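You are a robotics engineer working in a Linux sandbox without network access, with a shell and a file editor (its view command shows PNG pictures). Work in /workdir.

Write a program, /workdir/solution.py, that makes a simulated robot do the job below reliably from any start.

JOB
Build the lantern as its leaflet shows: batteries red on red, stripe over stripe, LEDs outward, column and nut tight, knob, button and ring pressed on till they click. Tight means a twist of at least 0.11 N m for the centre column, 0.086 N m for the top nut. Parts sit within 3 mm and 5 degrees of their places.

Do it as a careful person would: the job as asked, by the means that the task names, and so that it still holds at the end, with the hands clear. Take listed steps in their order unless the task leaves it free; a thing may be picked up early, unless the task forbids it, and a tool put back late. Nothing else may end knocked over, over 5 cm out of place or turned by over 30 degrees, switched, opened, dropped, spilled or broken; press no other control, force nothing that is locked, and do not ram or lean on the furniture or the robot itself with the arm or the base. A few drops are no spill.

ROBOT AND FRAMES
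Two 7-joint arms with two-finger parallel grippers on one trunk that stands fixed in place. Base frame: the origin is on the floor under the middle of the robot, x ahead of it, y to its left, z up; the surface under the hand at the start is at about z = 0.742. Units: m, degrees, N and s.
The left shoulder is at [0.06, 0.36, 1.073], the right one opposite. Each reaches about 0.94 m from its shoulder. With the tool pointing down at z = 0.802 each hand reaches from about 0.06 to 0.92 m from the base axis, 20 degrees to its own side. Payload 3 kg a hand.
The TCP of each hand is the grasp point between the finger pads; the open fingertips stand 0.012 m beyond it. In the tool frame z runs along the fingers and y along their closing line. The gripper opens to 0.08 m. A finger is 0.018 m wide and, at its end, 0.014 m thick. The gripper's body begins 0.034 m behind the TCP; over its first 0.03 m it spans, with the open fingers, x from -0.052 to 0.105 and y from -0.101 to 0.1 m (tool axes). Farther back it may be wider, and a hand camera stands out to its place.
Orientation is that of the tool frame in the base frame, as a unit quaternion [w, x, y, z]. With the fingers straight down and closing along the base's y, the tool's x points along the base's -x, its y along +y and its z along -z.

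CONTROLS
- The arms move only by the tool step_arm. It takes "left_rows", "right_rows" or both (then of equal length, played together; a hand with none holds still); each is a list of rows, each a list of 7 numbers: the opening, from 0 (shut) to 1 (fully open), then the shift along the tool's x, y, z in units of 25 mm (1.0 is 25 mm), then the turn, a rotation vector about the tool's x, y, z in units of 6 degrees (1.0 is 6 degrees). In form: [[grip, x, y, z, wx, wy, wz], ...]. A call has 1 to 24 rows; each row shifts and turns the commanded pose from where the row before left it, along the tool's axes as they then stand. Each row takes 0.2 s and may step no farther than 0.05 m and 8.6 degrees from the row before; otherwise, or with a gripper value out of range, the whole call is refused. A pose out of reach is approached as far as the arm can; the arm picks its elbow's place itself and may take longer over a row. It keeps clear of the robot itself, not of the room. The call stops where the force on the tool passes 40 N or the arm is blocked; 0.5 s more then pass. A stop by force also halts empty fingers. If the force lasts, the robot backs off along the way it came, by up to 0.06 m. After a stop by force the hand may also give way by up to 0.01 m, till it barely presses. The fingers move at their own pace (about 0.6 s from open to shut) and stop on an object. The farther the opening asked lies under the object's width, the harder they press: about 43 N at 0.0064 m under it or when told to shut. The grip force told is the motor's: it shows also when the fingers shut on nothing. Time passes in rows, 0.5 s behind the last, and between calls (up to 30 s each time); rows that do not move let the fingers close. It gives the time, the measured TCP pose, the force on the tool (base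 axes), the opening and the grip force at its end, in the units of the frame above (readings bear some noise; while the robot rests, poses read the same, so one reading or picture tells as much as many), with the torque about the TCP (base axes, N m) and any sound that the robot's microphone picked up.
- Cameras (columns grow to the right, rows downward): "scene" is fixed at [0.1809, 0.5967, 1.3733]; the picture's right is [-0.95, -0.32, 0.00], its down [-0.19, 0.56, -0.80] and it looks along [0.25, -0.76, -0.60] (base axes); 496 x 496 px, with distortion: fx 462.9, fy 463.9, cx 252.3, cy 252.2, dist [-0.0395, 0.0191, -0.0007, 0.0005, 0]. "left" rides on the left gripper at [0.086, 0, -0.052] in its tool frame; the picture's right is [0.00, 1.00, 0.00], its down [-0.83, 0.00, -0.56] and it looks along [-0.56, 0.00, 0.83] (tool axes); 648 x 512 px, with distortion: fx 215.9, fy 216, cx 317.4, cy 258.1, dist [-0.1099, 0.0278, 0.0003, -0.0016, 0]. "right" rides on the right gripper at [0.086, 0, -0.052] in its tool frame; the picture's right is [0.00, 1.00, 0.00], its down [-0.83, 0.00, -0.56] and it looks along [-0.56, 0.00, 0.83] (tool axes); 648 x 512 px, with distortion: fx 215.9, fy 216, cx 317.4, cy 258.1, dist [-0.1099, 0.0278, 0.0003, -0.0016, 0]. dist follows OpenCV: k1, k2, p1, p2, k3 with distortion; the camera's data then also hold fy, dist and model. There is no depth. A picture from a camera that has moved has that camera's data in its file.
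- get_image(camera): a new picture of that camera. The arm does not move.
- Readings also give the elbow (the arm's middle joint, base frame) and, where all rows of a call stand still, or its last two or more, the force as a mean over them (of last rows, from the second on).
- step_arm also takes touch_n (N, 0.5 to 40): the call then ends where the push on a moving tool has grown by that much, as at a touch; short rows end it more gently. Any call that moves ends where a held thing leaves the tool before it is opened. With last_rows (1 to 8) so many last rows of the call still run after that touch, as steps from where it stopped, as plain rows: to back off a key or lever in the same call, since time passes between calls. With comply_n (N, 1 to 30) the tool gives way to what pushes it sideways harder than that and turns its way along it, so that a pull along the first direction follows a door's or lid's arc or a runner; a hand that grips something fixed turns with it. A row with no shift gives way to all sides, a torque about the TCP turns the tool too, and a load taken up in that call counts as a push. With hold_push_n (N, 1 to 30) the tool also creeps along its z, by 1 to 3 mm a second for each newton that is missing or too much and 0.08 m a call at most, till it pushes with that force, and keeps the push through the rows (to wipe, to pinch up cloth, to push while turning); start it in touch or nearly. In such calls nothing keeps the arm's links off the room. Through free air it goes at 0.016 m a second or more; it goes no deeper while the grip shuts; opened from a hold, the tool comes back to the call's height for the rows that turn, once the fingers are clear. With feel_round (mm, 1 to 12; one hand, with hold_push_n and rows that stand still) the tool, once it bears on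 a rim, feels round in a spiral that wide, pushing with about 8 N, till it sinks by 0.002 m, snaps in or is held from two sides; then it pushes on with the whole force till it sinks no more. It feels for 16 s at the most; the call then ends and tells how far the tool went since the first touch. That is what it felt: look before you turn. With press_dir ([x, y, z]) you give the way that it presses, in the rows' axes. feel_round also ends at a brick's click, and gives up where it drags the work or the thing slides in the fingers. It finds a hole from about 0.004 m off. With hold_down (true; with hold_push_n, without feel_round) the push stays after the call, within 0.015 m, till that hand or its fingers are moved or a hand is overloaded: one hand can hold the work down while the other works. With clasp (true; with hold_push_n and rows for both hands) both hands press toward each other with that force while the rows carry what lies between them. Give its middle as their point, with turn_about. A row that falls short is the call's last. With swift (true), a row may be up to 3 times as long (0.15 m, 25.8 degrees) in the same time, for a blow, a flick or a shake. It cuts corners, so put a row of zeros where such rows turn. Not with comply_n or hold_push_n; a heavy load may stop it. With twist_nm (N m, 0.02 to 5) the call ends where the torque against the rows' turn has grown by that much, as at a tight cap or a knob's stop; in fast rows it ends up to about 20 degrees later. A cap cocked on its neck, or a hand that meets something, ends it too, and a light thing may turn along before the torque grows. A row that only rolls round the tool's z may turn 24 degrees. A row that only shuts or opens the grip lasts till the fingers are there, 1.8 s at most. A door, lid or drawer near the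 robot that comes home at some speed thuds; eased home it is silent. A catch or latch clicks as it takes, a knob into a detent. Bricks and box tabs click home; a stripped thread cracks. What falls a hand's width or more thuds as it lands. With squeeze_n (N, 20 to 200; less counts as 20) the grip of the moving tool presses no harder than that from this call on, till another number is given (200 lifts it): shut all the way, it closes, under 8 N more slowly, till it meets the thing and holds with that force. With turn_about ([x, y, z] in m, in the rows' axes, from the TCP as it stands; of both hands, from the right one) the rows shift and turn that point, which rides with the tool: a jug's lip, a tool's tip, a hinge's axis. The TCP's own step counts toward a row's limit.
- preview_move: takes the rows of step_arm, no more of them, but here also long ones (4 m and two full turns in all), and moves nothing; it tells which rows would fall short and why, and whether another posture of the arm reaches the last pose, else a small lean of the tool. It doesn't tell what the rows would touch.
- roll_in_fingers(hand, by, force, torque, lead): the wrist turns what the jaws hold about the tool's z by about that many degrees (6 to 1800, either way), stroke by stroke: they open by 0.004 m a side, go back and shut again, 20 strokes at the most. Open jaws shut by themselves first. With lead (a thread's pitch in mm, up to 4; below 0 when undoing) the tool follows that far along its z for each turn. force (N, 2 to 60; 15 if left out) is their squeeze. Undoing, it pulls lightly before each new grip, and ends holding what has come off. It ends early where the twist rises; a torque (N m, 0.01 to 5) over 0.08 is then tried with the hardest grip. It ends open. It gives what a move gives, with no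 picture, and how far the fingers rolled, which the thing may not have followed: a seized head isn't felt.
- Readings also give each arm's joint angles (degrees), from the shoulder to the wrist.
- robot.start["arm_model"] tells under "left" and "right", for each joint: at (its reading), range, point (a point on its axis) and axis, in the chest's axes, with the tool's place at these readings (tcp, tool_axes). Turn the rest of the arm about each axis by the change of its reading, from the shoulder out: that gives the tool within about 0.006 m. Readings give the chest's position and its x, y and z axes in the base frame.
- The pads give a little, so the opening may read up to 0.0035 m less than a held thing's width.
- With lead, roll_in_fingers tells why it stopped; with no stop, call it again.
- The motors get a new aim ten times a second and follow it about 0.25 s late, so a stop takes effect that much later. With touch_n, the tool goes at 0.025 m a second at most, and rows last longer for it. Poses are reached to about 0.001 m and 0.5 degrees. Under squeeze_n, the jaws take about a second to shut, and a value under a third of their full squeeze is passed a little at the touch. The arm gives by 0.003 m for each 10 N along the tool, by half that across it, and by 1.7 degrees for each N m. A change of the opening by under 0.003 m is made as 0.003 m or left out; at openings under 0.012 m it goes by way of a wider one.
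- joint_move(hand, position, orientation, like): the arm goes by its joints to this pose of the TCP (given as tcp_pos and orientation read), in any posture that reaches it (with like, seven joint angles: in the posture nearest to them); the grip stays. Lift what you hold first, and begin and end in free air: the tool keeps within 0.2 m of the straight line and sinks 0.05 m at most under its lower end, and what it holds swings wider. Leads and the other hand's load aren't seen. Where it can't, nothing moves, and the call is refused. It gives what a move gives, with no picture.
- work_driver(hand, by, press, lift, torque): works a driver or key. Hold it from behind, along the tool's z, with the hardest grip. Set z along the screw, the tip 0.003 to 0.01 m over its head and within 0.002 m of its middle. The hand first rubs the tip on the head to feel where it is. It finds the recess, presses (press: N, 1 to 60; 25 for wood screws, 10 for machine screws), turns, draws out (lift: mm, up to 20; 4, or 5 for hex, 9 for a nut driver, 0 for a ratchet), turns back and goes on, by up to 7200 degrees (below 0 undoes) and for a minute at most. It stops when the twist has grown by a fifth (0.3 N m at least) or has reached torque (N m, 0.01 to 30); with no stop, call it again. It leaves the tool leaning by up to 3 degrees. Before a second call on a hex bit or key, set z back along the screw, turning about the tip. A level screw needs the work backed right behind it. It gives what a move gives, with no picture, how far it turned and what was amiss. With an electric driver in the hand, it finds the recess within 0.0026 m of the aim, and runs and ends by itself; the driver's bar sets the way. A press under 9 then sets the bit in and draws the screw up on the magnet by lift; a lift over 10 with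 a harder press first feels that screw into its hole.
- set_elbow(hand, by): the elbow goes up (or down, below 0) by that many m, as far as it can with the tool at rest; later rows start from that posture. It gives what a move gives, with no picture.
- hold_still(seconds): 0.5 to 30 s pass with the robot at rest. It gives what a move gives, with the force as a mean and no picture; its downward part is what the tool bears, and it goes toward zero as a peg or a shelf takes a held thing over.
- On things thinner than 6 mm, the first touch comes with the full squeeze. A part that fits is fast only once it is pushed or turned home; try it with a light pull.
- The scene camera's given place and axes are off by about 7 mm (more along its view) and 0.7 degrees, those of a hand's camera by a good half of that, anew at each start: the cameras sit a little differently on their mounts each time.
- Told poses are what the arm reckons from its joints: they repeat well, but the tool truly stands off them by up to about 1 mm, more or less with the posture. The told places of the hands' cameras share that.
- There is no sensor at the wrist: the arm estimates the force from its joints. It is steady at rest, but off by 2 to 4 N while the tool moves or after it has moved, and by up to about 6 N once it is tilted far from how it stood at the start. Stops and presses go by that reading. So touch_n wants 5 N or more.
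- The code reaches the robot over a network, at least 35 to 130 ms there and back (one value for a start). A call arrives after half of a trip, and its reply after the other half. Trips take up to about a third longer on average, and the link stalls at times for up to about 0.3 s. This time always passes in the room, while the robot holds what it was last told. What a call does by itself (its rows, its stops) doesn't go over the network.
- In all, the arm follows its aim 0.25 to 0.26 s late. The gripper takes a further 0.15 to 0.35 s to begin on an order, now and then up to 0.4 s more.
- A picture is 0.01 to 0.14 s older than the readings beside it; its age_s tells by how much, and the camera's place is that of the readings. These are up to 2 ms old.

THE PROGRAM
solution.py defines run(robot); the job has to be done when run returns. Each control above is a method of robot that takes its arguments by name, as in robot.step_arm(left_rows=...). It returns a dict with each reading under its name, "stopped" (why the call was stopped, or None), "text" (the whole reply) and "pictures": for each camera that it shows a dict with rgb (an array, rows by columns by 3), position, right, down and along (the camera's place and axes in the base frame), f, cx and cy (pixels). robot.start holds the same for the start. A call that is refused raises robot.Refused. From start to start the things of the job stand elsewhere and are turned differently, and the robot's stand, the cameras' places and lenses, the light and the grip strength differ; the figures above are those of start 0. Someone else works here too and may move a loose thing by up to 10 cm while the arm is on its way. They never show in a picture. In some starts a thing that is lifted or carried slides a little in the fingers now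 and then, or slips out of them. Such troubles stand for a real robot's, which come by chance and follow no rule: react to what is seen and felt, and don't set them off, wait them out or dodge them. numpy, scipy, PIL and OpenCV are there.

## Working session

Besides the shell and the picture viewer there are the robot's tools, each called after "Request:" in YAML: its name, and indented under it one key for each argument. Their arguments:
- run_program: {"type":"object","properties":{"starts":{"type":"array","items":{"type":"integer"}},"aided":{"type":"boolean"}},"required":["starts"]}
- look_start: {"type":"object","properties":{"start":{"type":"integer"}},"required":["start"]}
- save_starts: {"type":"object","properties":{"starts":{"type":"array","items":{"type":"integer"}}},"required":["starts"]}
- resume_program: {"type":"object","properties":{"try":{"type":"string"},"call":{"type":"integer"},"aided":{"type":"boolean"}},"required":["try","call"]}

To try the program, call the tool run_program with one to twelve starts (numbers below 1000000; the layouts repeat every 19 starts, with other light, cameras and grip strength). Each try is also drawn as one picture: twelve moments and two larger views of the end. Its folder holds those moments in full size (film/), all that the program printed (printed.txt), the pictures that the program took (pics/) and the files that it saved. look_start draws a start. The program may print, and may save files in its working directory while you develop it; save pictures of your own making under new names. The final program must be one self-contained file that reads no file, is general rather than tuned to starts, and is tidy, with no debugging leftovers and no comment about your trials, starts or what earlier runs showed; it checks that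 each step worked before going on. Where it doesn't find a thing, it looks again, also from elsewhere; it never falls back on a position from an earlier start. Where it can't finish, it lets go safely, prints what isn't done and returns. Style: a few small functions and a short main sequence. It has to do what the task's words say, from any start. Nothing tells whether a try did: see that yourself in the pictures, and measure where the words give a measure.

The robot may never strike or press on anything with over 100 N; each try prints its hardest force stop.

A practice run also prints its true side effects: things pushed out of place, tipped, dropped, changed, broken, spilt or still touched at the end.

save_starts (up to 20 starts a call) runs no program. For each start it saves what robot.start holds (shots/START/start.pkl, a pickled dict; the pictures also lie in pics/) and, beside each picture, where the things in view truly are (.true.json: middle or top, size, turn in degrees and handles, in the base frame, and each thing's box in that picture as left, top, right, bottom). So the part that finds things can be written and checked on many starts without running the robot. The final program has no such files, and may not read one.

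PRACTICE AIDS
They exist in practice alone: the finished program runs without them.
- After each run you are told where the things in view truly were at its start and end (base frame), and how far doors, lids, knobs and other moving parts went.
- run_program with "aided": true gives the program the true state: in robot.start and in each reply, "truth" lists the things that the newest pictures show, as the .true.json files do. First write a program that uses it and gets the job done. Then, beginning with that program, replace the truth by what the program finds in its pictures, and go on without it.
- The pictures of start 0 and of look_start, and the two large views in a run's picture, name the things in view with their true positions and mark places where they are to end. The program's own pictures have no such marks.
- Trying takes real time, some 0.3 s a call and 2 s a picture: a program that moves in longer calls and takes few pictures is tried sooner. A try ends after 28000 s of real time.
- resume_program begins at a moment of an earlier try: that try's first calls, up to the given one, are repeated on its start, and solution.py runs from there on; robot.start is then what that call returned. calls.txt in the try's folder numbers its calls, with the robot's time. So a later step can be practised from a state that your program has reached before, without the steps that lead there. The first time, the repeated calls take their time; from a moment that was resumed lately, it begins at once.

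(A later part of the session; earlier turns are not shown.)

```bash
cd /workdir && ls && wc -l src/*.py && cat src/g_handling.py
```

```text
a_tmp.py
ba.py
build.sh
cam.py
chk.py
chk2.py
chk3.py
cover.py
detect_show.py
detect_test.py
dev.py
eval_small.py
fall_set.pkl
fall_set.py
fall_test.py
fallen.py
final.py
ft2.py
harness.py
iktest.py
layouts.py
lib0.py
logrobot.py
mk.py
mont.py
negsum.py
offcase.py
offplan.py
old
ortho.py
pics
rect.py
rep.py
runs
shots
show.sh
sim.py
simshow.py
solution.py
src
start0
sub.py
t.py
tmp
tr.py
trace.py
x_1.py
x_all.py
x_b.py
x_c.py
x_d.py
x_drop.py
x_k.py
x_look.py
x_ring.py
    6 src/0_head.py
   73 src/a_geom.py
  187 src/b_vision.py
   93 src/c_parts.py
  234 src/d_arm.py
  152 src/e_find.py
  128 src/e_gfall.py
  220 src/f_bench.py
  288 src/g_grips.py
  303 src/g_handling.py
  146 src/h_steps.py
   15 src/i_main.py
 1845 total
# ---------------------------------------------------------------- taking things and putting them in place

PECKS = sorted(itertools.product(np.arange(-3, 4) * 1.2 * MM, np.arange(-2, 3) * MM), key=lambda p: np.hypot(p[0], 1.5 * p[1]))


def see_on_table(bench, name):
    """Corrects a thing's pose by a picture from near; a thing in a rack goes by its rack."""
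    scene, seen = bench.scene, rack_of(name) or name
    options = dict(shift=0.001, turn=0.005, reaches=(4, 2.5, 2)) if rack_of(name) else {}
    pose, share = fit_standing([bench.arm.look()], kind_of(seen).looks, scene[seen], scene.covers(name, seen), **options)
    log("see", name, (pose - scene[seen])[:2, 3] * 1000, round(share, 2))
    if share < kind_of(seen).least or (norm((pose - scene[seen])[:3, 3]) > 0.004 and seen == name):
        raise Lost(name, "is not where it was")
    scene[name] = pose @ inv(scene[seen]) @ scene[name]


def close_on(arm, name, grip):
    """Shuts the fingers on a thing; what they then hold, if it is as wide as it should be."""
    for _ in range(3):
        if arm.grip(0, squeeze_n=part_of(name).squeeze):
            break
        arm.grip(grip.opening)
    arm.dropped = False
    log("gripped", name, arm.side, round(arm.width * 1000, 1), vec(arm.pose), arm.joints, arm.reply["t"])
    if abs(arm.width - grip.width) < 0.003 and arm.width > 0.0004:
        return Load(name, inv(grip.pose), arm.width)
    arm.grip(grip.opening)


def take(bench, plan):
    """Picks a thing up."""
    arm, name, grip, scene = plan.arm, plan.name, plan.grip, bench.scene
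    bench.use(arm)
    scene[name], arm.opening = scene[name] @ plan.spin, grip.opening
    hover = raised(backed(scene[name] @ grip.pose, 0.025), 0.025)
    if name in bench.fallen:
        bench.travel(hover)
    else:
        bench.travel(pointing(hover[:3, 3], yaw_of(scene[name])) if family(name) == "board" else hover)
        see_on_table(bench, name)
    goal = scene[name] @ grip.pose
    bench.move(raised(backed(goal, 0.025), 0.025), backed(goal, 0.025))
    if not arm.probe(raised(goal, 0.004), 8, 0.0025):
        if name == "base" or lowest(goal, hand_points(round(grip.opening, 3))) < TABLE + 0.002:
            arm.settle(raised(goal, 0.004))
            arm.probe(raised(goal, -0.004), step=0.001)
            log("floor", (arm.pose - goal)[:3, 3] * 1000, arm.force)
            goal = raised(goal, (arm.pose - goal)[2, 3] + 0.0002)
        arm.settle(goal, 0.0006)
        bench.load = None if arm.pushed else close_on(arm, name, grip)
    if not bench.load:
        bench.failed.append(goal)
        bench.move(backed(goal, 0.04), step=0.01)
        raise Lost(name, "was missed by the fingers")
    bench.load.pose[0, 3] = (inv(arm.pose) @ scene[name])[0, 3]
    bench.move(moved(arm.pose, 0.05 * (scene[name] if tilt_of(scene[name]) < 30 else np.eye(4))[:3, 2]), step=0.01)


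def let_go(bench, pose):
    """Opens the fingers on a thing that now stands at the pose, and draws the hand back."""
    arm, load = bench.arm, bench.load
    bench.load, bench.scene[load.name] = None, pose
    arm.grip(min(load.width + part_of(load.name).free * MM, 0.08))
    bench.move(backed(arm.pose, 0.05), step=0.01)


def touch_table(bench, tools):
    """Lowers the held thing onto a free spot, by the first tool pose (over the origin) that fits; tells how early it touched."""
    arm, goal = bench.arm, next((goal for tool in tools if (goal := plan_setting(bench, tool)) is not None), None)
    if goal is None:
        raise Trouble(f"there is no room to set the {bench.load.name} down")
    bench.travel(raised(goal, 0.02))
    arm.probe(raised(goal, -0.004), step=0.001)
    bench.check_load()
    log("table", bench.load.name, vec(goal), (arm.pose - goal)[:3, 3] * 1000)
    return (arm.pose - goal)[2, 3]


def set_down(bench):
    """Puts the held thing on a free spot, as near as can be to the way it should lie."""
    load = bench.load
    touch_table(bench, (setting_down(load.name, load.pose, most)[1] for most in (60, 35, 20, 0)))
    pose = bench.arm.pose @ load.pose
    let_go(bench, laid_flat(kind_of(load.name), pose))
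    bench.fallen.discard(load.name)
    bench.put_down.append((load.name, pose[:3, 3]))
    if tilt_of(pose) > 3:
        raise Lost(load.name, "has to be found again")


def shift(bench, name):
    """Moves a thing to a free spot; False if no hand can do so."""
    plan = plan_shift(bench, name)
    log("shift", name, round(plan.worth, 2), plan.arm and (vec(plan.grip.pose), setting_down(name, inv(plan.grip.pose))[0]))
    if plan.worth > 0:
        take(bench, plan)
        set_down(bench)
    return plan.worth > 0


def see_turn(bench, slack):
    """Finds how the lantern stands after a screw or a push may have turned it; its middle is known within the slack."""
    arm, scene, top = bench.arm, bench.scene, "deck" if "deck" in bench.built else "base"
    bench.travel(pointing(raised(scene["base"], 0.24)[:3, 3], arm.chain.bearing(scene["base"])) @ frame((0.06, 0, 0)))
    view, pieces = arm.look(), KINDS[top].looks[:1]
    covers = [cover for name in ("hood", "retainer") if name in bench.built for cover in covers_of(name, scene[name])]
    masks = [view.open_pixels(covers)]
    pose = max((scene[top] @ frame(yaw=yaw) for yaw in range(-42, 49, 6)), key=lambda p: edge_support([view], masks, pieces, p, 3))
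    pose = fit_standing([view], pieces, pose, covers, shift=slack)[0]
    log("turn", vec(inv(scene[top]) @ pose))
    bench.set_lantern(pose @ inv(bench.built[top]))


def push(bench, name):
    """Pushes the lantern aside, or a part into the open, where it has to be found again; False if no hand can do so."""
    arm, tool, way = plan_push(bench, name)
    log("push", name, arm and (arm.side, vec(tool), way * 1000))
    if not arm:
        return False
    bench.use(arm)
    arm.opening = 0
    bench.travel(raised(backed(tool, 0.025), 0.025))
    bench.move(backed(tool, 0.025))
    if not arm.probe(raised(tool, 0.004), 8, 0.0025):
        arm.settle(raised(tool, 0.004), 0.0008)
        arm.probe(raised(tool, -0.004), step=0.001)
        log("floor", (arm.pose - tool)[:3, 3] * 1000, arm.force)
        floor = (arm.pose - tool)[2, 3]
        for lift in np.array([-0.3, 0.2, 0.7] if family(name) == "board" else [2.6, 3.2, 3.8]) * MM:
            arm.move(raised(arm.pose, floor + lift - (arm.pose - tool)[2, 3]))
            stuck = arm.probe(moved(raised(tool, floor + lift), way), 12, 0.004)
            log("pushed", (arm.pose - tool)[:3, 3] * 1000, arm.force, stuck)
            if not stuck:
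                break
    gone = (arm.pose - tool)[:3, 3] * (1, 1, 0)
    bench.failed.append(tool)
    bench.move(moved(arm.pose, -0.003 * way / norm(way)), backed(arm.pose, 0.05), step=0.01)
    if name == "base":
        bench.set_lantern(moved(bench.scene[name], gone - 0.004 * way / norm(way)))
        see_turn(bench, 0.004)
        return True
    bench.pushes += 1
    raise Lost(name, "has to be found again", moved(bench.scene[name], gone))


def meeting(bench, second):
    """Where the working hand shows its load to the other one, which is to take it by the second grip, and both hands' poses."""
    giver, taker, load = bench.arm, bench.other(bench.arm), bench.load
    solids, options = bench.scene.solids(load.name), []
    spins = [spin for spin in part_of(load.name).spins[:len(ROUND)] if abs((load.pose @ spin @ second.pose)[1, 1]) < 0.1]
    for x, y, height, spin in itertools.product((0.5, 0.56, 0.62), (-0.1, 0, 0.1), (0.13, 0.18, 0.23, 0.3), spins):
        given = pointing((x, y, TABLE + height), 90 * giver.chain.sign, 45)
        taken = given @ load.pose @ spin @ second.pose
        ease = min(bench.comfort(arm, raised(tool, -0.03), 0.03, solids) for arm, tool in ((giver, given), (taker, taken)))
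        options.append((min(ease, 1.2) + 3 * min(norm((given - bench.scene["base"])[:2, 3]), 0.18) - height, given, taken))
    log("meeting", round(max(o[0] for o in options), 2))
    return max(options, key=lambda option: option[0])[1:]


def hand_over(bench, second):
    """Passes the held thing to the other hand."""
    giver, taker, name = bench.arm, bench.other(bench.arm), bench.load.name
    given, taken = meeting(bench, second)
    bench.travel(given)
    goal, taker.opening, load = giver.pose @ inv(given) @ taken, second.opening, None
    helper = copy.copy(bench)
    helper.arm, helper.load = taker, None
    helper.travel(backed(goal, 0.12))
    if taker.move(backed(goal, 0.025), step=0.02) and not taker.probe(goal, 8, 0.0025):
        taker.settle(goal, 0.0006)
        load = close_on(taker, name, second)
    giver.read(taker.reply)
    log("handed", vec(giver.pose), giver.joints, giver.force, taker.force, giver.width, taker.reply["stopped"])
    if load:
        giver.grip(giver.width + 0.012)
        bench.arm, bench.load = taker, load
    idle = helper.arm = bench.other(bench.arm)
    idle.move(backed(idle.pose, 0.03), backed(idle.pose, 0.12), step=0.015)
    helper.park()
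    bench.arm.read(idle.reply)
    bench.check_load()
    if not load:
        set_down(bench)


def see_lantern(bench):
    """Corrects the lantern's pose by the uppermost of its large parts; False if that was far off."""
    arm, load, scene = bench.arm, bench.load, bench.scene
    top = next(name for name in ("hood", "deck", "base") if name in bench.built)
    covers = scene.covers(*list(bench.built)[:list(bench.built).index(top) + 1], load.name) + covers_of(load.name, arm.pose @ load.pose)
    pose, share = fit_standing([arm.look()], KINDS[top].looks, scene[top], covers, turn=0.001 if top == "hood" else 0.1)
    log("lantern", top, vec(inv(scene[top]) @ pose)[[0, 1, 5]], round(share, 2))
    sure = share > 0.33 and norm((pose - scene[top])[:3, 3]) < 0.005
    if share <= 0.33:
        views, (x, y, z) = [], scene[top][:3, 3]
        for turn in (-40, 40):
            bench.travel(pointing((x, y, LOOKOUT + 0.04), arm.chain.bearing(scene[top]) + turn) @ frame((-0.04, 0, 0)))
            views.append(arm.look())
        pose, score = search(KINDS[top], views, norm(GRID[..., :2] - (x, y)) < 0.13, [], z - TABLE)
        log("lantern searched", vec(inv(scene[top]) @ pose)[[0, 1, 5]], round(score, 2))
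        if score < KINDS[top].least:
            raise Trouble("the lantern is nowhere to be seen")
        pose = frame(pose[:3, 3], yaw_of(scene[top] if top == "hood" else pose))
    bench.set_lantern(pose @ inv(bench.built[top]))
    return sure


def feel_in(bench, goal, pecks):
    """Lowers the held part to the goal, or beside it by one peck after the other; tells if it got there."""
    arm, part = bench.arm, part_of(bench.load.name)
    up = part.rim + 10
    bench.move(raised(goal, part.over * MM), raised(goal, (up + 5) * MM))
    for peck in pecks:
        aim = moved(goal, apply(frame(yaw=heading(goal)), (*peck, 0)))
        arm.settle(raised(aim, up * MM))
        touched = arm.probe(raised(aim, (part.stop - 7) * MM), step=0.001 if part.rim < 30 else 0.002)
        bench.check_load()
        high = (arm.pose - aim)[2, 3] / MM
        log("lower", bench.load.name, np.array(peck) * 1000, touched, "high", round(high - part.stop, 1), (arm.pose - aim)[:2, 3] * 1000, arm.force, arm.joints)
        if touched and high < part.stop + 3:
            return True
        up = max(high, part.rim) + 3
        bench.move(raised(arm.pose, (up - high) * MM), step=0.01)
    return False


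def lower(bench, place):
    """Lines the held part up over its place and lowers it; if it stays too high, it may have slid down in the fingers."""
    load = bench.load
    back = 0.065 if load.name in ("deck", "hood", "nut", "ring") else 0
    for pecks in (PECKS[:3], PECKS[:15], PECKS):
        for _ in range(2):
            bench.travel(raised(bench.scene["base"] @ place @ inv(load.pose), part_of(load.name).over * MM) @ frame((-back, 0, 0)))
            if see_lantern(bench):
                break
        if feel_in(bench, bench.scene["base"] @ place @ inv(load.pose), pecks):
            return
        slid = touch_table(bench, [frame((0, 0, TABLE)) @ inv(load.pose)])
        load.pose = moved(load.pose, (0, 0, slid * (abs(slid) > 0.001)))
    let_go(bench, bench.arm.pose @ load.pose)
    raise Lost(load.name, "does not go in")


def clear_for(bench, tool, opening, loose):
    """Moves the loose thing that is nearest to the hand at that pose; False if it cannot be moved."""
    points = hand_points(round(opening, 3))
    return shift(bench, min(loose, key=lambda name: clearance(tool, points, solids_of(name, bench.scene[name]), 0.1)))


def free_up(bench, name, targets, snug):
    """Moves a part that is hard to get at, or a loose thing that stands in its way; False if nothing can be moved."""
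    scene, racked = bench.scene, rack_of(name) and name not in bench.fallen
    loose = [other for other in LOOSE if other not in (name, *bench.built)]
    (put, *_), (could, k, grip) = (max((option for arm in bench.arms for option in placings(bench, arm, name, targets, without)),
                                       key=lambda option: option[0]) for without in (snug, [*snug, *loose]))
    if put < 0.25 < could and clear_for(bench, targets[k] @ grip.pose, grip.opening, loose):
        return True
    if not racked and shift(bench, name):
        return True
    plan = plan_direct(bench, name, targets, snug, loose) if racked else plan_shift(bench, name, loose)
    if plan.worth > 0.25 and loose and clear_for(bench, scene[name] @ plan.spin @ plan.grip.pose, plan.grip.opening, loose):
        return True
    near = norm((scene[name] - scene["base"])[:2, 3]) < 0.14
    pushed = [name] * (not racked) + ["base"] * int(near)
    return any(push(bench, thing) for thing in pushed[::-1 if bench.pushes % 3 == 2 else 1])


def fetch(bench, kind, targets, snug, enough):
    """Gets a part of a kind into a hand and returns the number of its target; None if something had to be moved first."""
    names = [name for name in bench.scene if family(name) == kind and name not in bench.built]
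    plan = best(plan_direct(bench, name, targets, snug) for name in names)
    if plan.worth < enough and part_of(kind).passing:
        plan = best([plan] + [plan_passing(bench, name, targets, snug) for name in names])
    log("plan", plan.name, round(plan.worth, 2), bool(plan.second))
    if plan.worth < enough and any(free_up(bench, name, targets, snug) for name in names):
        return None
    if plan.worth < 0:
        raise Trouble(f"no hand can get at the {kind}")
    take(bench, plan)
    if plan.second:
        hand_over(bench, plan.second)
    return plan.target


def bring(bench, kind, places, snug=()):
    """Fetches a part and lowers it into one of its places; the hand still holds it, unless it fell right into place."""
    for attempt in range(16):
        try:
            targets = [raised(bench.scene["base"] @ place, part_of(kind).stop * MM) for place in places]
            k = fetch(bench, kind, targets, snug, 0.25 if attempt < 5 else 0.05)
            if k is not None:
                lower(bench, places[k])
                bench.built[bench.load.name] = places[k]
                return bench.load.name
        except Lost as lost:
            log("lost:", lost)
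            seat = bench.scene["base"] @ places[0]
            bench.look_for(lost.name, *lost.likely or [bench.scene[lost.name]], *[seat] * (family(lost.name) == kind))
            offset = inv(seat) @ bench.scene[lost.name]
            if kind in ("retainer", "globe") and norm(offset[:3, 3]) < 0.003 and tilt_of(offset) < 5:
                bench.built[kind] = places[0]
                return kind
    raise Trouble(f"the {kind} could not be brought")
```

```bash
cd /workdir && cat src/f_bench.py src/g_grips.py
```

```text
# ---------------------------------------------------------------- the two arms at the table

class Trouble(Exception):
    """A step did not work."""


class Lost(Trouble):
    """A thing is not where it should be: on its spot, or in the fingers."""

    def __init__(self, name, how, *likely):
        super().__init__(f"the {name} {how}")
        self.name, self.likely = name, likely


# Places (x, y, heading) from which the hands look at the table: first always, then only for what is missed.
SURVEY = {"left": [(0.72, 0.16, -20), (0.52, -0.05, -80), (0.50, 0.22, 0)],
          "right": [(0.50, -0.37, 0), (0.72, -0.37, 20), (0.55, -0.10, 80)]}
MORE_VIEWS = [(0.72, -0.27, 110), (0.70, 0.10, -120), (0.70, -0.42, 70), (0.68, -0.08, 100), (0.40, -0.42, 0),
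              (0.40, -0.15, 0), (0.40, 0.15, 0), (0.58, 0.28, -60), (0.56, -0.44, 60)]
LOOKOUT = 1.045


@functools.cache
def body_points(name):
    return np.vstack([block(sx, sy, z, None, x, y, corner) for sx, sy, z0, z1, corner, x, y in bodies_of(name)
                      for z in np.linspace(z0, z1, int((z1 - z0) / 12) + 2)])


@dataclass
class Load:
    """The thing in a hand."""
    name: str
    pose: np.ndarray        # in the tool's frame
    width: float


class Bench:
    """The two arms, and what is known of the table and of the lantern so far."""

    def __init__(self, robot):
        self.robot = robot
        self.arms = [Arm(robot, "left"), Arm(robot, "right")]
        self.arm, self.load = self.arms[0], None
        self.scene, self.built, self.fallen = Scene(), {"base": np.eye(4)}, set()
        self.failed = []        # tool poses that did not do what they should
        self.pushes = 0
        self.put_down = []      # names of things, and the spots to which they were moved

    def survey(self):
        """Finds all things, and how the cameras sit."""
        views = []
        for arm in self.arms[::-1]:
            arm.move(raised(arm.pose, max(0, 1.05 - arm.pose[2, 3])))
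            arm.go_home()
        for arm in self.arms:
            views.append([])
            for x, y, yaw in SURVEY[arm.side]:
                arm.move(pointing((x, y, LOOKOUT), yaw, -15))
                views[-1].append(arm.look())
            arm.go_home()
            mount = mount_by_fingers(views[-1][0])
            for view in views[-1]:
                view.mount = mount
        self.scene.map_table(views)
        for arm, own in zip(self.arms, views):
            arm.mount = own[0].mount
        self.look_again([name for name in (*RACKS, *LOOSE) if name not in self.scene], sum(views, []))

    def look_again(self, missing, views):
        """Looks at the table from ever more sides, and then from near, for things that have not shown yet."""
        for x, y, yaw in MORE_VIEWS:
            if missing:
                self.use(self.arms[int(y < 0)])
                self.travel(pointing((x, y, LOOKOUT), yaw, -15))
                views.append(self.arm.look())
                missing = [name for name in missing if not self.scene.find(name, views)]
        for name in missing:
            if name in RACKS:
                raise Trouble(f"the {name} is nowhere to be seen")
            self.scene[name] = self.scene["mat"]
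            self.look_for(name)

    def look_round(self, x, y, solids):
        """Pictures of a spot from three sides, each from as near as the hand can get."""
        self.use(self.arms[int(y < 0)])
        arm, views = self.arm, []
        solids, bearing = self.obstacles(arm) + solids, arm.chain.bearing(frame((x, y, 0)))
        middle = bearing + 45 * arm.chain.sign
        for yaw in middle + np.array([-115, 0, 115]) * np.sign(middle - arm.chain.wound(arm.pose) + 0.01):
            for height, back in itertools.product((0.13, 0.17, 0.21, 0.25, 0.29), (0, 0.05, -0.05, 0.1)):
                tool = pointing(apply(frame((x, y, TABLE + height), bearing), (-back, 0, 0)), yaw)
                if self.comfort(arm, tool, arm.opening, solids) > 0.6:
                    self.travel(tool, solids)
                    views.append(arm.look())
                    break
        return views

    def look_for(self, name, *likely):
        """Finds a thing that has fallen or was moved, first round the likely poses, then ever farther from the first."""
        spots = [apply(self.scene["mat"], (x, y, 0))[:2] for x in (-0.24, -0.08, 0.08) for y in np.arange(-0.4, 0.41, 0.16)]
        old, finds = self.scene.pop(name), []
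        likely = [*likely, old]
        for spot in [likely[0][:2, 3]] + sorted(spots, key=lambda spot: norm(spot - likely[0][:2, 3])):
            views = self.look_round(*spot, [solid for pose in likely for solid in solids_of(name, pose)])
            finds.append(search_fallen(self.scene, name, views, spot, likely) if views[1:] else (old, 0))
            pose, score = max(finds, key=lambda find: find[1])
            log("look for", name, spot, len(views), round(finds[-1][1], 2), vec(pose), apply(pose, kind_of(name).middle) * 1000, round(tilt_of(pose)))
            if score > kind_of(name).chance * (1 - len(finds) / 50):
                in_rack = rack_of(name) and name not in self.fallen and norm((pose - old)[:3, 3]) < 0.004 and tilt_of(pose) < 8
                self.scene[name] = old if in_rack else pose
                self.fallen |= set() if in_rack else {name}
                return
        raise Trouble(f"the {name} is nowhere to be seen")

    def set_lantern(self, pose):
        for name, place in self.built.items():
            self.scene[name] = pose @ place

    def use(self, arm):
        """Makes an arm the working one, with the other out of its way and its own shoulder not twisted round."""
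        if arm is not self.arm or abs(arm.joints[2]) > 35:
            self.park()
        self.arm = arm

    def park(self):
        """Takes the working hand up into the open, and from there home."""
        arm = self.arm
        if norm(arm.pose[:3, 3] - arm.home[:3, 3]) > 0.01:
            middle, spread = np.array([0.55, -0.1 * arm.chain.sign, 1.1]), (0.07, 0.18, 0)
            self.travel(pointing(np.clip(arm.pose[:3, 3], middle - spread, middle + spread), heading(arm.pose)), patient=False)
            arm.go_home()
            self.check_load()

    def other(self, arm):
        return self.arms[arm is self.arms[0]]

    def obstacles(self, arm, *without):
        return [Solid(self.other(arm).home, 230, 230, -450, 20, 100)] + self.scene.solids(*without)

    def check_load(self):
        arm, load = self.arm, self.load
        if load and (arm.dropped or arm.width < max(load.width - 0.004, 0.00035)):
            self.load, last = None, arm.pose @ load.pose
            log("LOST", load.name, vec(arm.pose), arm.width, arm.reply["t"])
            arm.opening = min(load.width + 0.004, 0.08)
            arm.move(backed(arm.pose, 0.03), step=0.01)
            raise Lost(load.name, "slipped out of the fingers", frame((*last[:2, 3], TABLE + 0.006), yaw_of(last)))

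    def move(self, *targets, **pace):
        arrived = self.arm.move(*targets, **pace)
        if np.abs((self.arm.pose - targets[-1]) * (1, 1, 1, 10)).max() > 0.04: log("SHORT", vec(inv(targets[-1]) @ self.arm.pose), self.arm.joints, self.arm.reply["stopped"])
        self.check_load()
        if not arrived:
            raise Trouble("the arm was stopped on its way")

    def ways(self, goal):
        """Ways to the goal, lowest first: up, across and down, also off the side wall, with the hand upright or first aside."""
        start = self.arm.pose
        lowest = min(max(start[2, 3], goal[2, 3]), min(start[2, 3], goal[2, 3]) + 0.1)
        for height in lowest + np.r_[0:0.3:0.02, -0.02:-0.11:-0.02]:
            ends = [raised(end, max(0, height - end[2, 3])) for end in (start, goal)]
            yield ends
            if min(start[1, 3], goal[1, 3]) < -0.38:
                yield [ends[0]] + [moved(end, (0, max(0, -0.38 - end[1, 3]), 0)) for end in ends] + [ends[1]]
            if max(start[2, 2], goal[2, 2]) > -0.95 and height > min(start[2, 3], goal[2, 3]) + 0.05:
                stops = [pointing(end[:3, 3], heading(end)) for end in ends]
                yield [raised(start, 0.02)][:int(start[2, 2] > -0.95)] + stops + [raised(goal, 0.04)][:int(goal[2, 2] > -0.95)]
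        for up, angle in itertools.product((0.04, 0.1, 0.16), ROUND[::3]):
            aside = pointing(apply(frame(start[:3, 3], angle), (0.1, 0, up)), heading(start))
            yield [start, aside] + [raised(end, max(0, LOOKOUT - end[2, 3])) for end in (aside, goal)]

    def arm_follows(self, stops, solids, room):
        """Whether the joints can lead the tool through the stops, with the arm clear of everything as its elbow swings."""
        chain, joints, way = self.arm.chain, self.arm.joints, self.arm.way(stops)
        ease, room = min(chain.ease(joints) - 3, -15), min(chain.clearance(joints, solids) - 0.003, room)
        descent = len(self.arm.way(stops[:-1]))
        for k, pose in list(enumerate(way))[2:]:
            plain = chain.solve(pose)
            joints = plain if k == descent and chain.swing(joints) > SWING else chain.solve(pose, joints)
            if chain.ease(plain) < ease or joints is None or chain.clearance(joints, solids) < room:
                log("arm cannot follow", vec(pose), plain, joints)
                return False
        return True

    def travel(self, goal, solids=None, gap=0.015, patient=True):
        """Takes the working hand to the goal over the lowest clear way, or if there is none, by way of its home."""
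        arm, carried = self.arm, [self.load] * bool(self.load)
        points = np.vstack([hand_points(round(max(arm.opening, arm.width), 3))]
                           + [apply(load.pose, body_points(load.name)) for load in carried])
        solids = solids or self.obstacles(arm, *[load.name for load in carried])
        gap = min([gap] + [clearance(raised(end, 0.3), points, solids[1:]) - 0.002 for end in (arm.pose, goal)])
        for stops in self.ways(goal):
            across = [stops[0]] + [pose for a, b in zip(stops, stops[1:]) for pose in arm.leg(a, b, step=0.015, turn=6)]
            clear = all(clearance(pose, points, solids[1:], gap + MM) >= gap for pose in across)
            if clear and self.arm_follows(stops + [goal], solids, 0.003 if patient else -0.005):
                self.move(*stops, step=0.025 if carried else 0.04)
                arm.raise_elbow()
                return self.move(goal, step=0.015)
        if not patient:
            raise Trouble("there is no clear way for the arm")
        log("NO WAY", vec(arm.pose), arm.joints, vec(goal))
        self.park()
        self.travel(goal, solids, patient=False)

    def comfort(self, arm, tool, opening, solids):
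        """1 or more where the hand has room and the arm is at ease, below 0 where it cannot go."""
        points = hand_points(round(opening, 3))
        too_far = norm(tool[:3, 3] - arm.chain.points[0]) > 0.95 or arm.chain.sign * arm.chain.bearing(tool) > 66
        if too_far or tool[2, 2] > -0.45 or apply(tool, points)[:, 2].min() < TABLE - MM:
            return -9.0
        room = min(clearance(pose, points, solids) for pose in (tool, backed(tool, 0.03)))
        if room < 0:
            return -1 + room
        postures = [arm.chain.solve(pose) for pose in (tool, raised(backed(tool, 0.05), 0.03))]
        ease = min(map(arm.chain.ease, postures))
        if ease > 0:
            room = min(room, arm.chain.clearance(postures[0], solids) / 2)
        natural = 1 - abs(arm.chain.wound(tool) - arm.chain.bearing(tool)) / 180 - 30 * max(0, arm.chain.sign * tool[1, 3] - 0.17)
        doubt = 0.2 ** sum(np.abs((tool - pose) * (1, 1, 1, 50)).max() < 0.2 for pose in self.failed)
        return doubt * (min(room / 0.008, ease / 20, 1) + 0.1 * (min(room / 0.03, 1) + min(ease / 45, 1) + natural))
# ---------------------------------------------------------------- grips, and plans for them

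ROUND = tuple(range(0, 360, 15))
LEANS = [side + lean for side in ROUND[::6] for lean in (0, 15, 25, 45, 65, 75)]
FINGERTIPS, PALM = 0.0123, -0.0347      # along the tool's z


@dataclass
class Grip:
    pose: np.ndarray        # of the tool, in the part's frame
    width: float            # between the pads
    opening: float          # on the way to it


def grips(width, wider, heights, headings=(0,), lean=0):
    """Grips across a part's axis; sizes in mm."""
    return [Grip(pointing((0, 0, height * MM), yaw, lean), width * MM, min(width + wider, 80) * MM)
            for height in heights for yaw in headings]


@dataclass
class Part:
    """How a kind of part is handled; sizes in mm."""
    placing: list           # grips with which it is put in
    pinches: list           # grips that, at any lean, serve to move it over the table
    rim: float              # how far over its seat it stops if it misses
    over: float             # how far over its seat it is lined up
    spins: tuple = tuple(frame(yaw=yaw) for yaw in ROUND)    # turns that leave it the same
    passing: tuple = ()     # grips with which it is picked up lying and passed to the other hand
    free: float = 12        # how much wider the fingers are opened to let it go
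    stop: float = 0         # how far over its seat the hand's way ends
    squeeze: float = 200


ALONG, ACROSS, FIXED = (90, -90), (0, 180), (np.eye(4),)
RIMS = [Grip(frame(yaw=yaw) @ pointing((0.0447, 0, 0.0255), turn), 0.002, 0.018) for yaw in ROUND[::6] for turn in ALONG]
ENDS = [Grip(frame((0, 0, 0.035), roll=roll), 0.0695, 0.08) for roll in ALONG]
HALVES = [Grip(pointing((x, 0, 0.0175), yaw), 0.0215, 0.0355) for x in (0.018, -0.018) for yaw in ACROSS]
PARTS = {
    "base": Part([], RIMS, 0, 30, FIXED),
    "battery": Part(grips(64.8, 15, [30], ALONG), grips(64.8, 15, [17.5, 30], ALONG) + grips(21.5, 14, [17.5, 30], ACROSS) + HALVES,
                    11, 50, FIXED, free=15),
    "deck": Part(grips(50.7, 20, [50], ALONG), grips(50.7, 20, [50, 54], ALONG + ACROSS), 25, 60, FIXED, free=16),
    "button": Part(grips(12.9, 16, [17]), grips(12.9, 12, [7, 17], ROUND), 10, 45, free=6, stop=1.2),
    "knob": Part(grips(15.8, 16, [17]), grips(15.8, 12, [7, 17], ROUND), 10, 45, free=5, stop=1.2),
    "board": Part(grips(1.2, 19, [64], ALONG), grips(13.5, 10, [9, 25, 45, 61], ACROSS) + grips(1.2, 12, [9, 35, 62], ALONG) + ENDS,
                  10.5, 40, FIXED, grips(13.5, 10, [30, 20], ACROSS, 90)),
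    "column": Part(grips(7.6, 16, [160]), grips(7, 12, [15, 40, 160], ROUND) + grips(15.6, 10, [65, 85, 105], ROUND),
                   54, 125, passing=grips(15.6, 10, [90, 105, 70], ROUND, 90), stop=5),
    "retainer": Part(grips(48.6, 21, [19]), grips(48.6, 16, [6.5, 19], ROUND), 70, 90, stop=15.3),
    "globe": Part(grips(57.6, 22, [91]), grips(57.6, 20, [45, 70, 91], ROUND), 138, 158, free=16, stop=11.3, squeeze=20),
    "rod": Part(grips(5.6, 16, [85]), grips(5.6, 10, [9, 27, 45, 64, 82], ROUND), 16, 50,
                Part.spins + tuple(frame((0, 0, 0.091), yaw, 180) for yaw in ROUND), grips(5.6, 10, [45, 33], ROUND, 90), free=10),
    "hood": Part(grips(34.4, 21, [30]), grips(34.4, 21, [30, 33], ROUND), 53, 70, free=15),
    "nut": Part(grips(29, 16, [16]), grips(29, 14, [7, 16], ROUND), 24, 50, stop=7),
    "ring": Part(grips(5.6, 18, [40], ACROSS), grips(15.6, 10, [2], ALONG) + grips(35, 12, [28.5], ALONG) + grips(5.6, 12, [43], ACROSS),
                 9, 40, FIXED, grips(15.6, 10, [2], ALONG, 90), stop=1.5),
}


def part_of(name):
    return PARTS[family(name)]


def lowest(pose, points):
    return apply(pose, points)[:, 2].min()


def above_table(pose, candidates):
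    """Those grips on a thing that come from above, raised till the fingertips clear the table."""
    for grip in candidates:
        tool, points = pose @ grip.pose, hand_points(round(grip.opening, 3))
        if tool[2, 2] < -0.69 and abs(tool[2, 1]) < 0.35:
            lift = max(0, TABLE - lowest(tool, points[points[:, 2] > 0]))
            on_pad = -lift * tool[2, :3]
            if abs(on_pad[0]) < 0.0075 and on_pad[2] < 0.012 and lowest(raised(tool, lift), points[points[:, 2] < -0.03]) > TABLE + 0.003:
                yield Grip(inv(pose) @ raised(tool, lift), grip.width, grip.opening)


def leaning_grips(name, pose):
    """All grips that serve to move a thing, however it lies."""
    own = solids_of(name, np.eye(4))
    for lean in LEANS[:1 if name == "base" else None]:
        for grip in above_table(pose, [Grip(g.pose @ frame(pitch=-lean), g.width, g.opening) for g in part_of(name).pinches]):
            points = hand_points(round(grip.opening, 3))
            if clearance(grip.pose, points if lean else points[points[:, 2] < -0.03], own) > 0.002:
                yield grip


@dataclass
class Plan:
    worth: float = -1.0     # about 1 if it is easy, below 0 if it cannot be done
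    name: str = None
    arm: Arm = None
    grip: Grip = None
    spin: np.ndarray = None     # the turn that the thing is taken to have
    target: int = 0
    second: Grip = None     # the other hand's grip, if it is passed on


def best(plans):
    return max(plans, key=lambda plan: plan.worth, default=Plan())


def placings(bench, arm, name, targets, snug):
    """How easy it is to hold a thing at the easiest of the targets, with each grip; snug are the things that it fits into."""
    part, solids = part_of(name), bench.obstacles(arm, name, *snug)
    return [(*max((bench.comfort(arm, target @ grip.pose, grip.width + part.free * MM, solids), k) for k, target in enumerate(targets)), grip)
            for grip in part.placing]


def plan_direct(bench, name, targets, snug, without=()):
    """The best way for one hand to bring a thing to one of the targets."""
    plans, pose = [], bench.scene[name]
    for arm in bench.arms:
        solids = bench.obstacles(arm, name, *without, *snug[:99 * (norm((pose - targets[0])[:3, 3]) < 0.015)])
        for put, k, grip in placings(bench, arm, name, targets, snug):
            for spin in part_of(name).spins:
                pick = bench.comfort(arm, pose @ spin @ grip.pose, grip.opening, solids) if put > 0 and tilt_of(pose @ spin) < 30 else -1
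                plans.append(Plan(min(pick, put) + 0.1 * max(pick, put) + 0.03 * (arm is bench.arm), name, arm, grip, spin, k))
    return best(plans)


def plan_passing(bench, name, targets, snug):
    """The best way for one hand to pick up a lying thing and for the other to bring it to one of the targets."""
    plans, part = [], part_of(name)
    for arm in bench.arms:
        put, k, second = max(placings(bench, bench.other(arm), name, targets, snug), key=lambda option: option[0])
        solids = bench.obstacles(arm, name)
        for spin in part.spins[::len(ROUND)]:
            pose = bench.scene[name] @ spin
            for grip in above_table(pose, part.passing):
                pick = bench.comfort(arm, pose @ grip.pose, grip.opening, solids) - 3 * abs((pose @ grip.pose)[2, 1])
                plans.append(Plan(min(pick, put) - 10 * abs((grip.pose - part.passing[0].pose)[2, 3]), name, arm, grip, spin, k, second))
    return best(plans)


def off_rest(name, pose):
    """By how many degrees a thing is tilted from how it should rest: upright, or flat if it is to be passed on."""
    if not part_of(name).passing:
        return tilt_of(pose)
    thinnest = np.argmin(np.ptp(kind_of(name).corners, axis=0))
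    return abs(tilt_of(pose) - 90) if kind_of(name).round else np.degrees(np.arccos(min(abs(pose[2, thinnest]), 1)))


def setting_down(name, hold, most=60):
    """What is missing at best if a held thing is to come down as it should lie, and the tool's pose for that, over the origin."""
    kind, points, options = kind_of(name), hand_points(0.04), []
    for lean in range(-most, most + 1, 5):
        tool = pointing((0, 0, 0), 0, lean)
        thing = lowest(tool @ hold, kind.corners)
        floor = min(thing, lowest(tool, points[points[:, 2] > 0]))
        if lowest(tool, points[points[:, 2] < -0.03]) > floor + 0.004:
            miss = off_rest(name, tool @ hold) + 2 * (thing - floor) / MM
            options.append((miss + abs(lean) / 10, moved(tool, (*-apply(tool @ hold, kind.middle)[:2], TABLE - floor))))
    return min(options, key=lambda option: option[0])


def plan_shift(bench, name, without=()):
    """The best way to pick a thing up so as to set it down elsewhere, turned toward the way it should lie."""
    plans, pose, kind = [], bench.scene[name], kind_of(name)
    solids = [bench.obstacles(arm, name, *without) for arm in bench.arms]
    for grip in leaning_grips(name, pose):
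        tool = pose @ grip.pose
        for arm, near in zip(bench.arms, solids):
            pick = bench.comfort(arm, tool, grip.opening, near)
            if pick > 0.1:
                aside = norm(grip.pose[:3, 3] - kind.middle) / np.ptp(kind.corners, axis=0).max()
                cost = setting_down(name, inv(grip.pose))[0] / 70 + 2 * abs(tool[2, 1]) + aside / 2
                plans.append(Plan(4 + min(pick, 0.6) + 0.1 * pick - cost + tool[2, 2] ** 2 / 5, name, arm, grip, np.eye(4)))
    return best(plans)


def push_ways(bench, name, others):
    """Shifts along which a thing slides freely to where it has more room, best first."""
    pose, kind, ways = bench.scene[name], kind_of(name), []
    body, along = apply(raised(pose, 0.002), body_points(name)), pose[:3, np.argmax(np.ptp(kind.corners, axis=0)) * (name != "base")]
    for angle, length in itertools.product(ROUND[::6 if np.ptp(kind.corners) > 0.06 else 2], (0.03, 0.06, 0.09, 0.12)):
        shift = frame(yaw=angle + np.degrees(np.arctan2(along[1], along[0])))[:3, 0] * length
        rooms = [clearance(frame(part * shift), body, others, 0.03) for part in np.linspace(0, 1, 9)]
        end = apply(pose, [kind.middle]) + shift
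        if min(rooms) > min(rooms[0], 0.002) - 0.003 and Solid(bench.scene["mat"], 640, 800, -10, 300).distance(body + shift).max() < 0:
            reach = sorted(norm((end[0] - arm.chain.points[0])[:2]) for arm in bench.arms)[name == "base"]
            if name != "base" or (reach < 0.74 and end[0, 0] > 0.36 and length > 0.05):
                ways.append((rooms[-1] + min(gaps(others, end, (0.03, 0.1))[0], 0.13) - max(reach, 0.68) - length / 10, shift))
    return [shift for _, shift in sorted(ways, key=lambda way: -way[0])]


def pushers(name, pose, own, way):
    """Tool poses with the shut fingertips just behind a thing that is to be pushed along a way, and how good each is."""
    points, body = hand_points(0.0), apply(pose, kind_of(name).corners)
    across, floor = np.cross(way, (0, 0, 1)), max(TABLE, body[:, 2].min()) + 0.01 * (name == "base")
    for turn, lean, sway in itertools.product(ROUND[::2], (0, 15, -15, 30, -30, 45, -45), (0, 18, -18)):
        tool = pointing((0, 0, 0), turn + np.degrees(np.arctan2(way[1], way[0])), lean, sway)
        tips = apply(tool, points[points[:, 2] > 0])
        low = tips[tips[:, 2] < tips[:, 2].min() + max(MM, (body[:, 2].max() - floor) / 2)]
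        spare, reach = np.ptp(low @ across) / 2, (np.ptp(body @ way) + np.ptp(low @ way)) / 2
        for aside in (0, spare, -spare)[:1 if name == "base" else 3]:
            spot = apply(pose, kind_of(name).middle) - low.mean(0) - reach * way + aside * across
            start = moved(tool, (*spot[:2], floor - tips[:, 2].min()))
            while clearance(start, points[points[:, 2] > -0.02], own) < 0.003:
                start = moved(start, -0.003 * way)
            if clearance(start, points[points[:, 2] < -0.03], own) > (0.009 if name == "base" else 0.003):
                yield start, 60 * min(spare - abs(aside), 0.007) - abs(lean) / 200 - abs(np.sin(np.radians(2 * turn))) / 4


def plan_push(bench, name):
    """The best way to push a thing, or the lantern by its base, into the open: the arm, the tool's first pose and its shift."""
    group = list(bench.built) if name == "base" else [name]
    others, points = bench.scene.solids(*group), hand_points(0.0)
    own = [solid for member in group for solid in solids_of(member, bench.scene[member])]

    @functools.cache
    def starts(*way):
        return [(tool, good) for tool, good in pushers(name, bench.scene[name], own, np.array(way))
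                if clearance(tool, points, others, 0.003) > MM]

    for shift in push_ways(bench, name, others):
        stages = np.linspace(0, 1, 5)[:, None] * shift
        options = [(good + 100 * room, tool) for tool, good in starts(*(shift / norm(shift)).round(6))
                   if (room := min(clearance(moved(tool, stage), points, others, 0.005) for stage in stages)) > MM]
        for (_, tool), arm in itertools.product(sorted(options, key=lambda option: -option[0])[:60], bench.arms):
            near = bench.obstacles(arm, *group)
            if all(bench.comfort(arm, moved(tool, stage), 0, near) > 0.15 for stage in stages[::2]):
                if arm.chain.clearance(arm.chain.solve(tool), own) > 0.01 and clearance(backed(tool, 0.03), points, own) > 0.003:
                    return arm, tool, shift
    return None, None, None


def gaps(solids, spots, heights=(0, 0.1)):
    """How far spots on the table are from the solids; tall ones count as nearer."""
    return np.min([solid.distance(spots + (0, 0, height)) - height / 3 for solid in solids for height in heights], axis=0)


def grown(scene):
    """The room that the lantern will take when it is built."""
    return [Solid(scene["base"], 104, 104, 0, 160, 30), Solid(scene["base"], *round_body(30, 0, 185))]


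def free_spots(bench, name, arm):
    """The freest spots on the table: for the base between the arms and well off the racks, for a part in easy reach of the arm."""
    scene, others = bench.scene, bench.scene.solids(name)
    spots = np.vstack([GRID[::5, ::5].reshape(-1, 3), scene[name][:3, 3]])
    spots = spots[Solid(scene["mat"], 540, 680, -10, 10).distance(spots) < 0]
    reach, far = (norm((spots - hand.chain.points[0])[:, :2]) for hand in (arm, bench.other(arm)))
    if name == "base":
        worth = np.minimum(gaps(others, spots), 0.08) / 3 + np.minimum(gaps(scene.solids(*LOOSE), spots), 0.16) / 2
        worth += 4 * np.minimum(gaps(others, spots, [0]) - 0.073, 0) - 0.05 * np.abs(spots[:, 1])
        easy = (np.maximum(reach, far) < 0.72) & (np.abs(spots[:, 1]) < 0.15) & (spots[:, 0] > max(0.37, scene["mat"][0, 3] - 0.22))
    else:
        worth = np.minimum(gaps(others + grown(scene), spots), 0.11)
        worth -= sum(0.01 * (norm(spots - spot) < 0.05) for other, spot in bench.put_down if other == name)
        easy = (reach > 0.48) & (reach < 0.68) & (np.abs(spots[:, 1] - arm.home[1, 3] / 2) < 0.2)
    worth -= ~easy + 0.01 * norm(spots - scene[name][:3, 3])
    for _ in range(12):
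        yield (spot := spots[np.argmax(worth)])
        worth[norm(spots - spot) < 0.06] = -9


def next_grips(name, pose):
    """The grips with which a thing is taken from that pose: to build it in, or else to turn it the right way up."""
    part = part_of(name)
    if tilt_of(pose) < 30 and part.placing or name == "base":
        return [Grip(spin @ g.pose, g.width, g.opening) for spin in part.spins[:len(ROUND):2] for g in part.placing or part.pinches]
    passing = [Grip(spin @ g.pose, g.width, g.opening) for spin in part.spins[::len(ROUND)] for g in above_table(pose @ spin, part.passing)]
    return passing or sorted(leaning_grips(name, pose), key=lambda grip: setting_down(name, inv(grip.pose))[0])[:4]


def handiness(bench, arm, name, pose, candidates, without=()):
    """How easily a hand could take a thing from that pose by one of the grips, even beside the grown lantern."""
    solids = bench.obstacles(arm, name, *without) + grown(bench.scene) * (name != "base")
    return max((bench.comfort(arm, pose @ grip.pose, grip.opening, solids) for grip in candidates), default=0)


def plan_setting(bench, tool):
    """The tool's pose for setting the held thing down on a free spot where it is easy to take again, or None."""
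    arm, load, options = bench.arm, bench.load, [(-9, 0, None)]
    solids, rest = bench.obstacles(arm, load.name), laid_flat(kind_of(load.name), tool @ load.pose)
    again = next_grips(load.name, rest)
    for rank, spot in enumerate(free_spots(bench, load.name, arm)):
        for place in (frame(spot * (1, 1, 0), yaw) for yaw in ROUND[::2]):
            if (ease := min(bench.comfort(arm, place @ tool, load.width + 0.016, solids), 0.7)) > 0.1:
                ease += np.clip(handiness(bench, arm, load.name, place @ rest, again), -0.5, 0.7) / 2
                options.append((ease - rank / 50 - abs(wrap(heading(place @ tool) - heading(arm.pose))) / 2000, ease, place @ tool))
        _, ease, goal = max(options, key=lambda option: option[0])
        if ease > 0.9:
            break
    return goal
```

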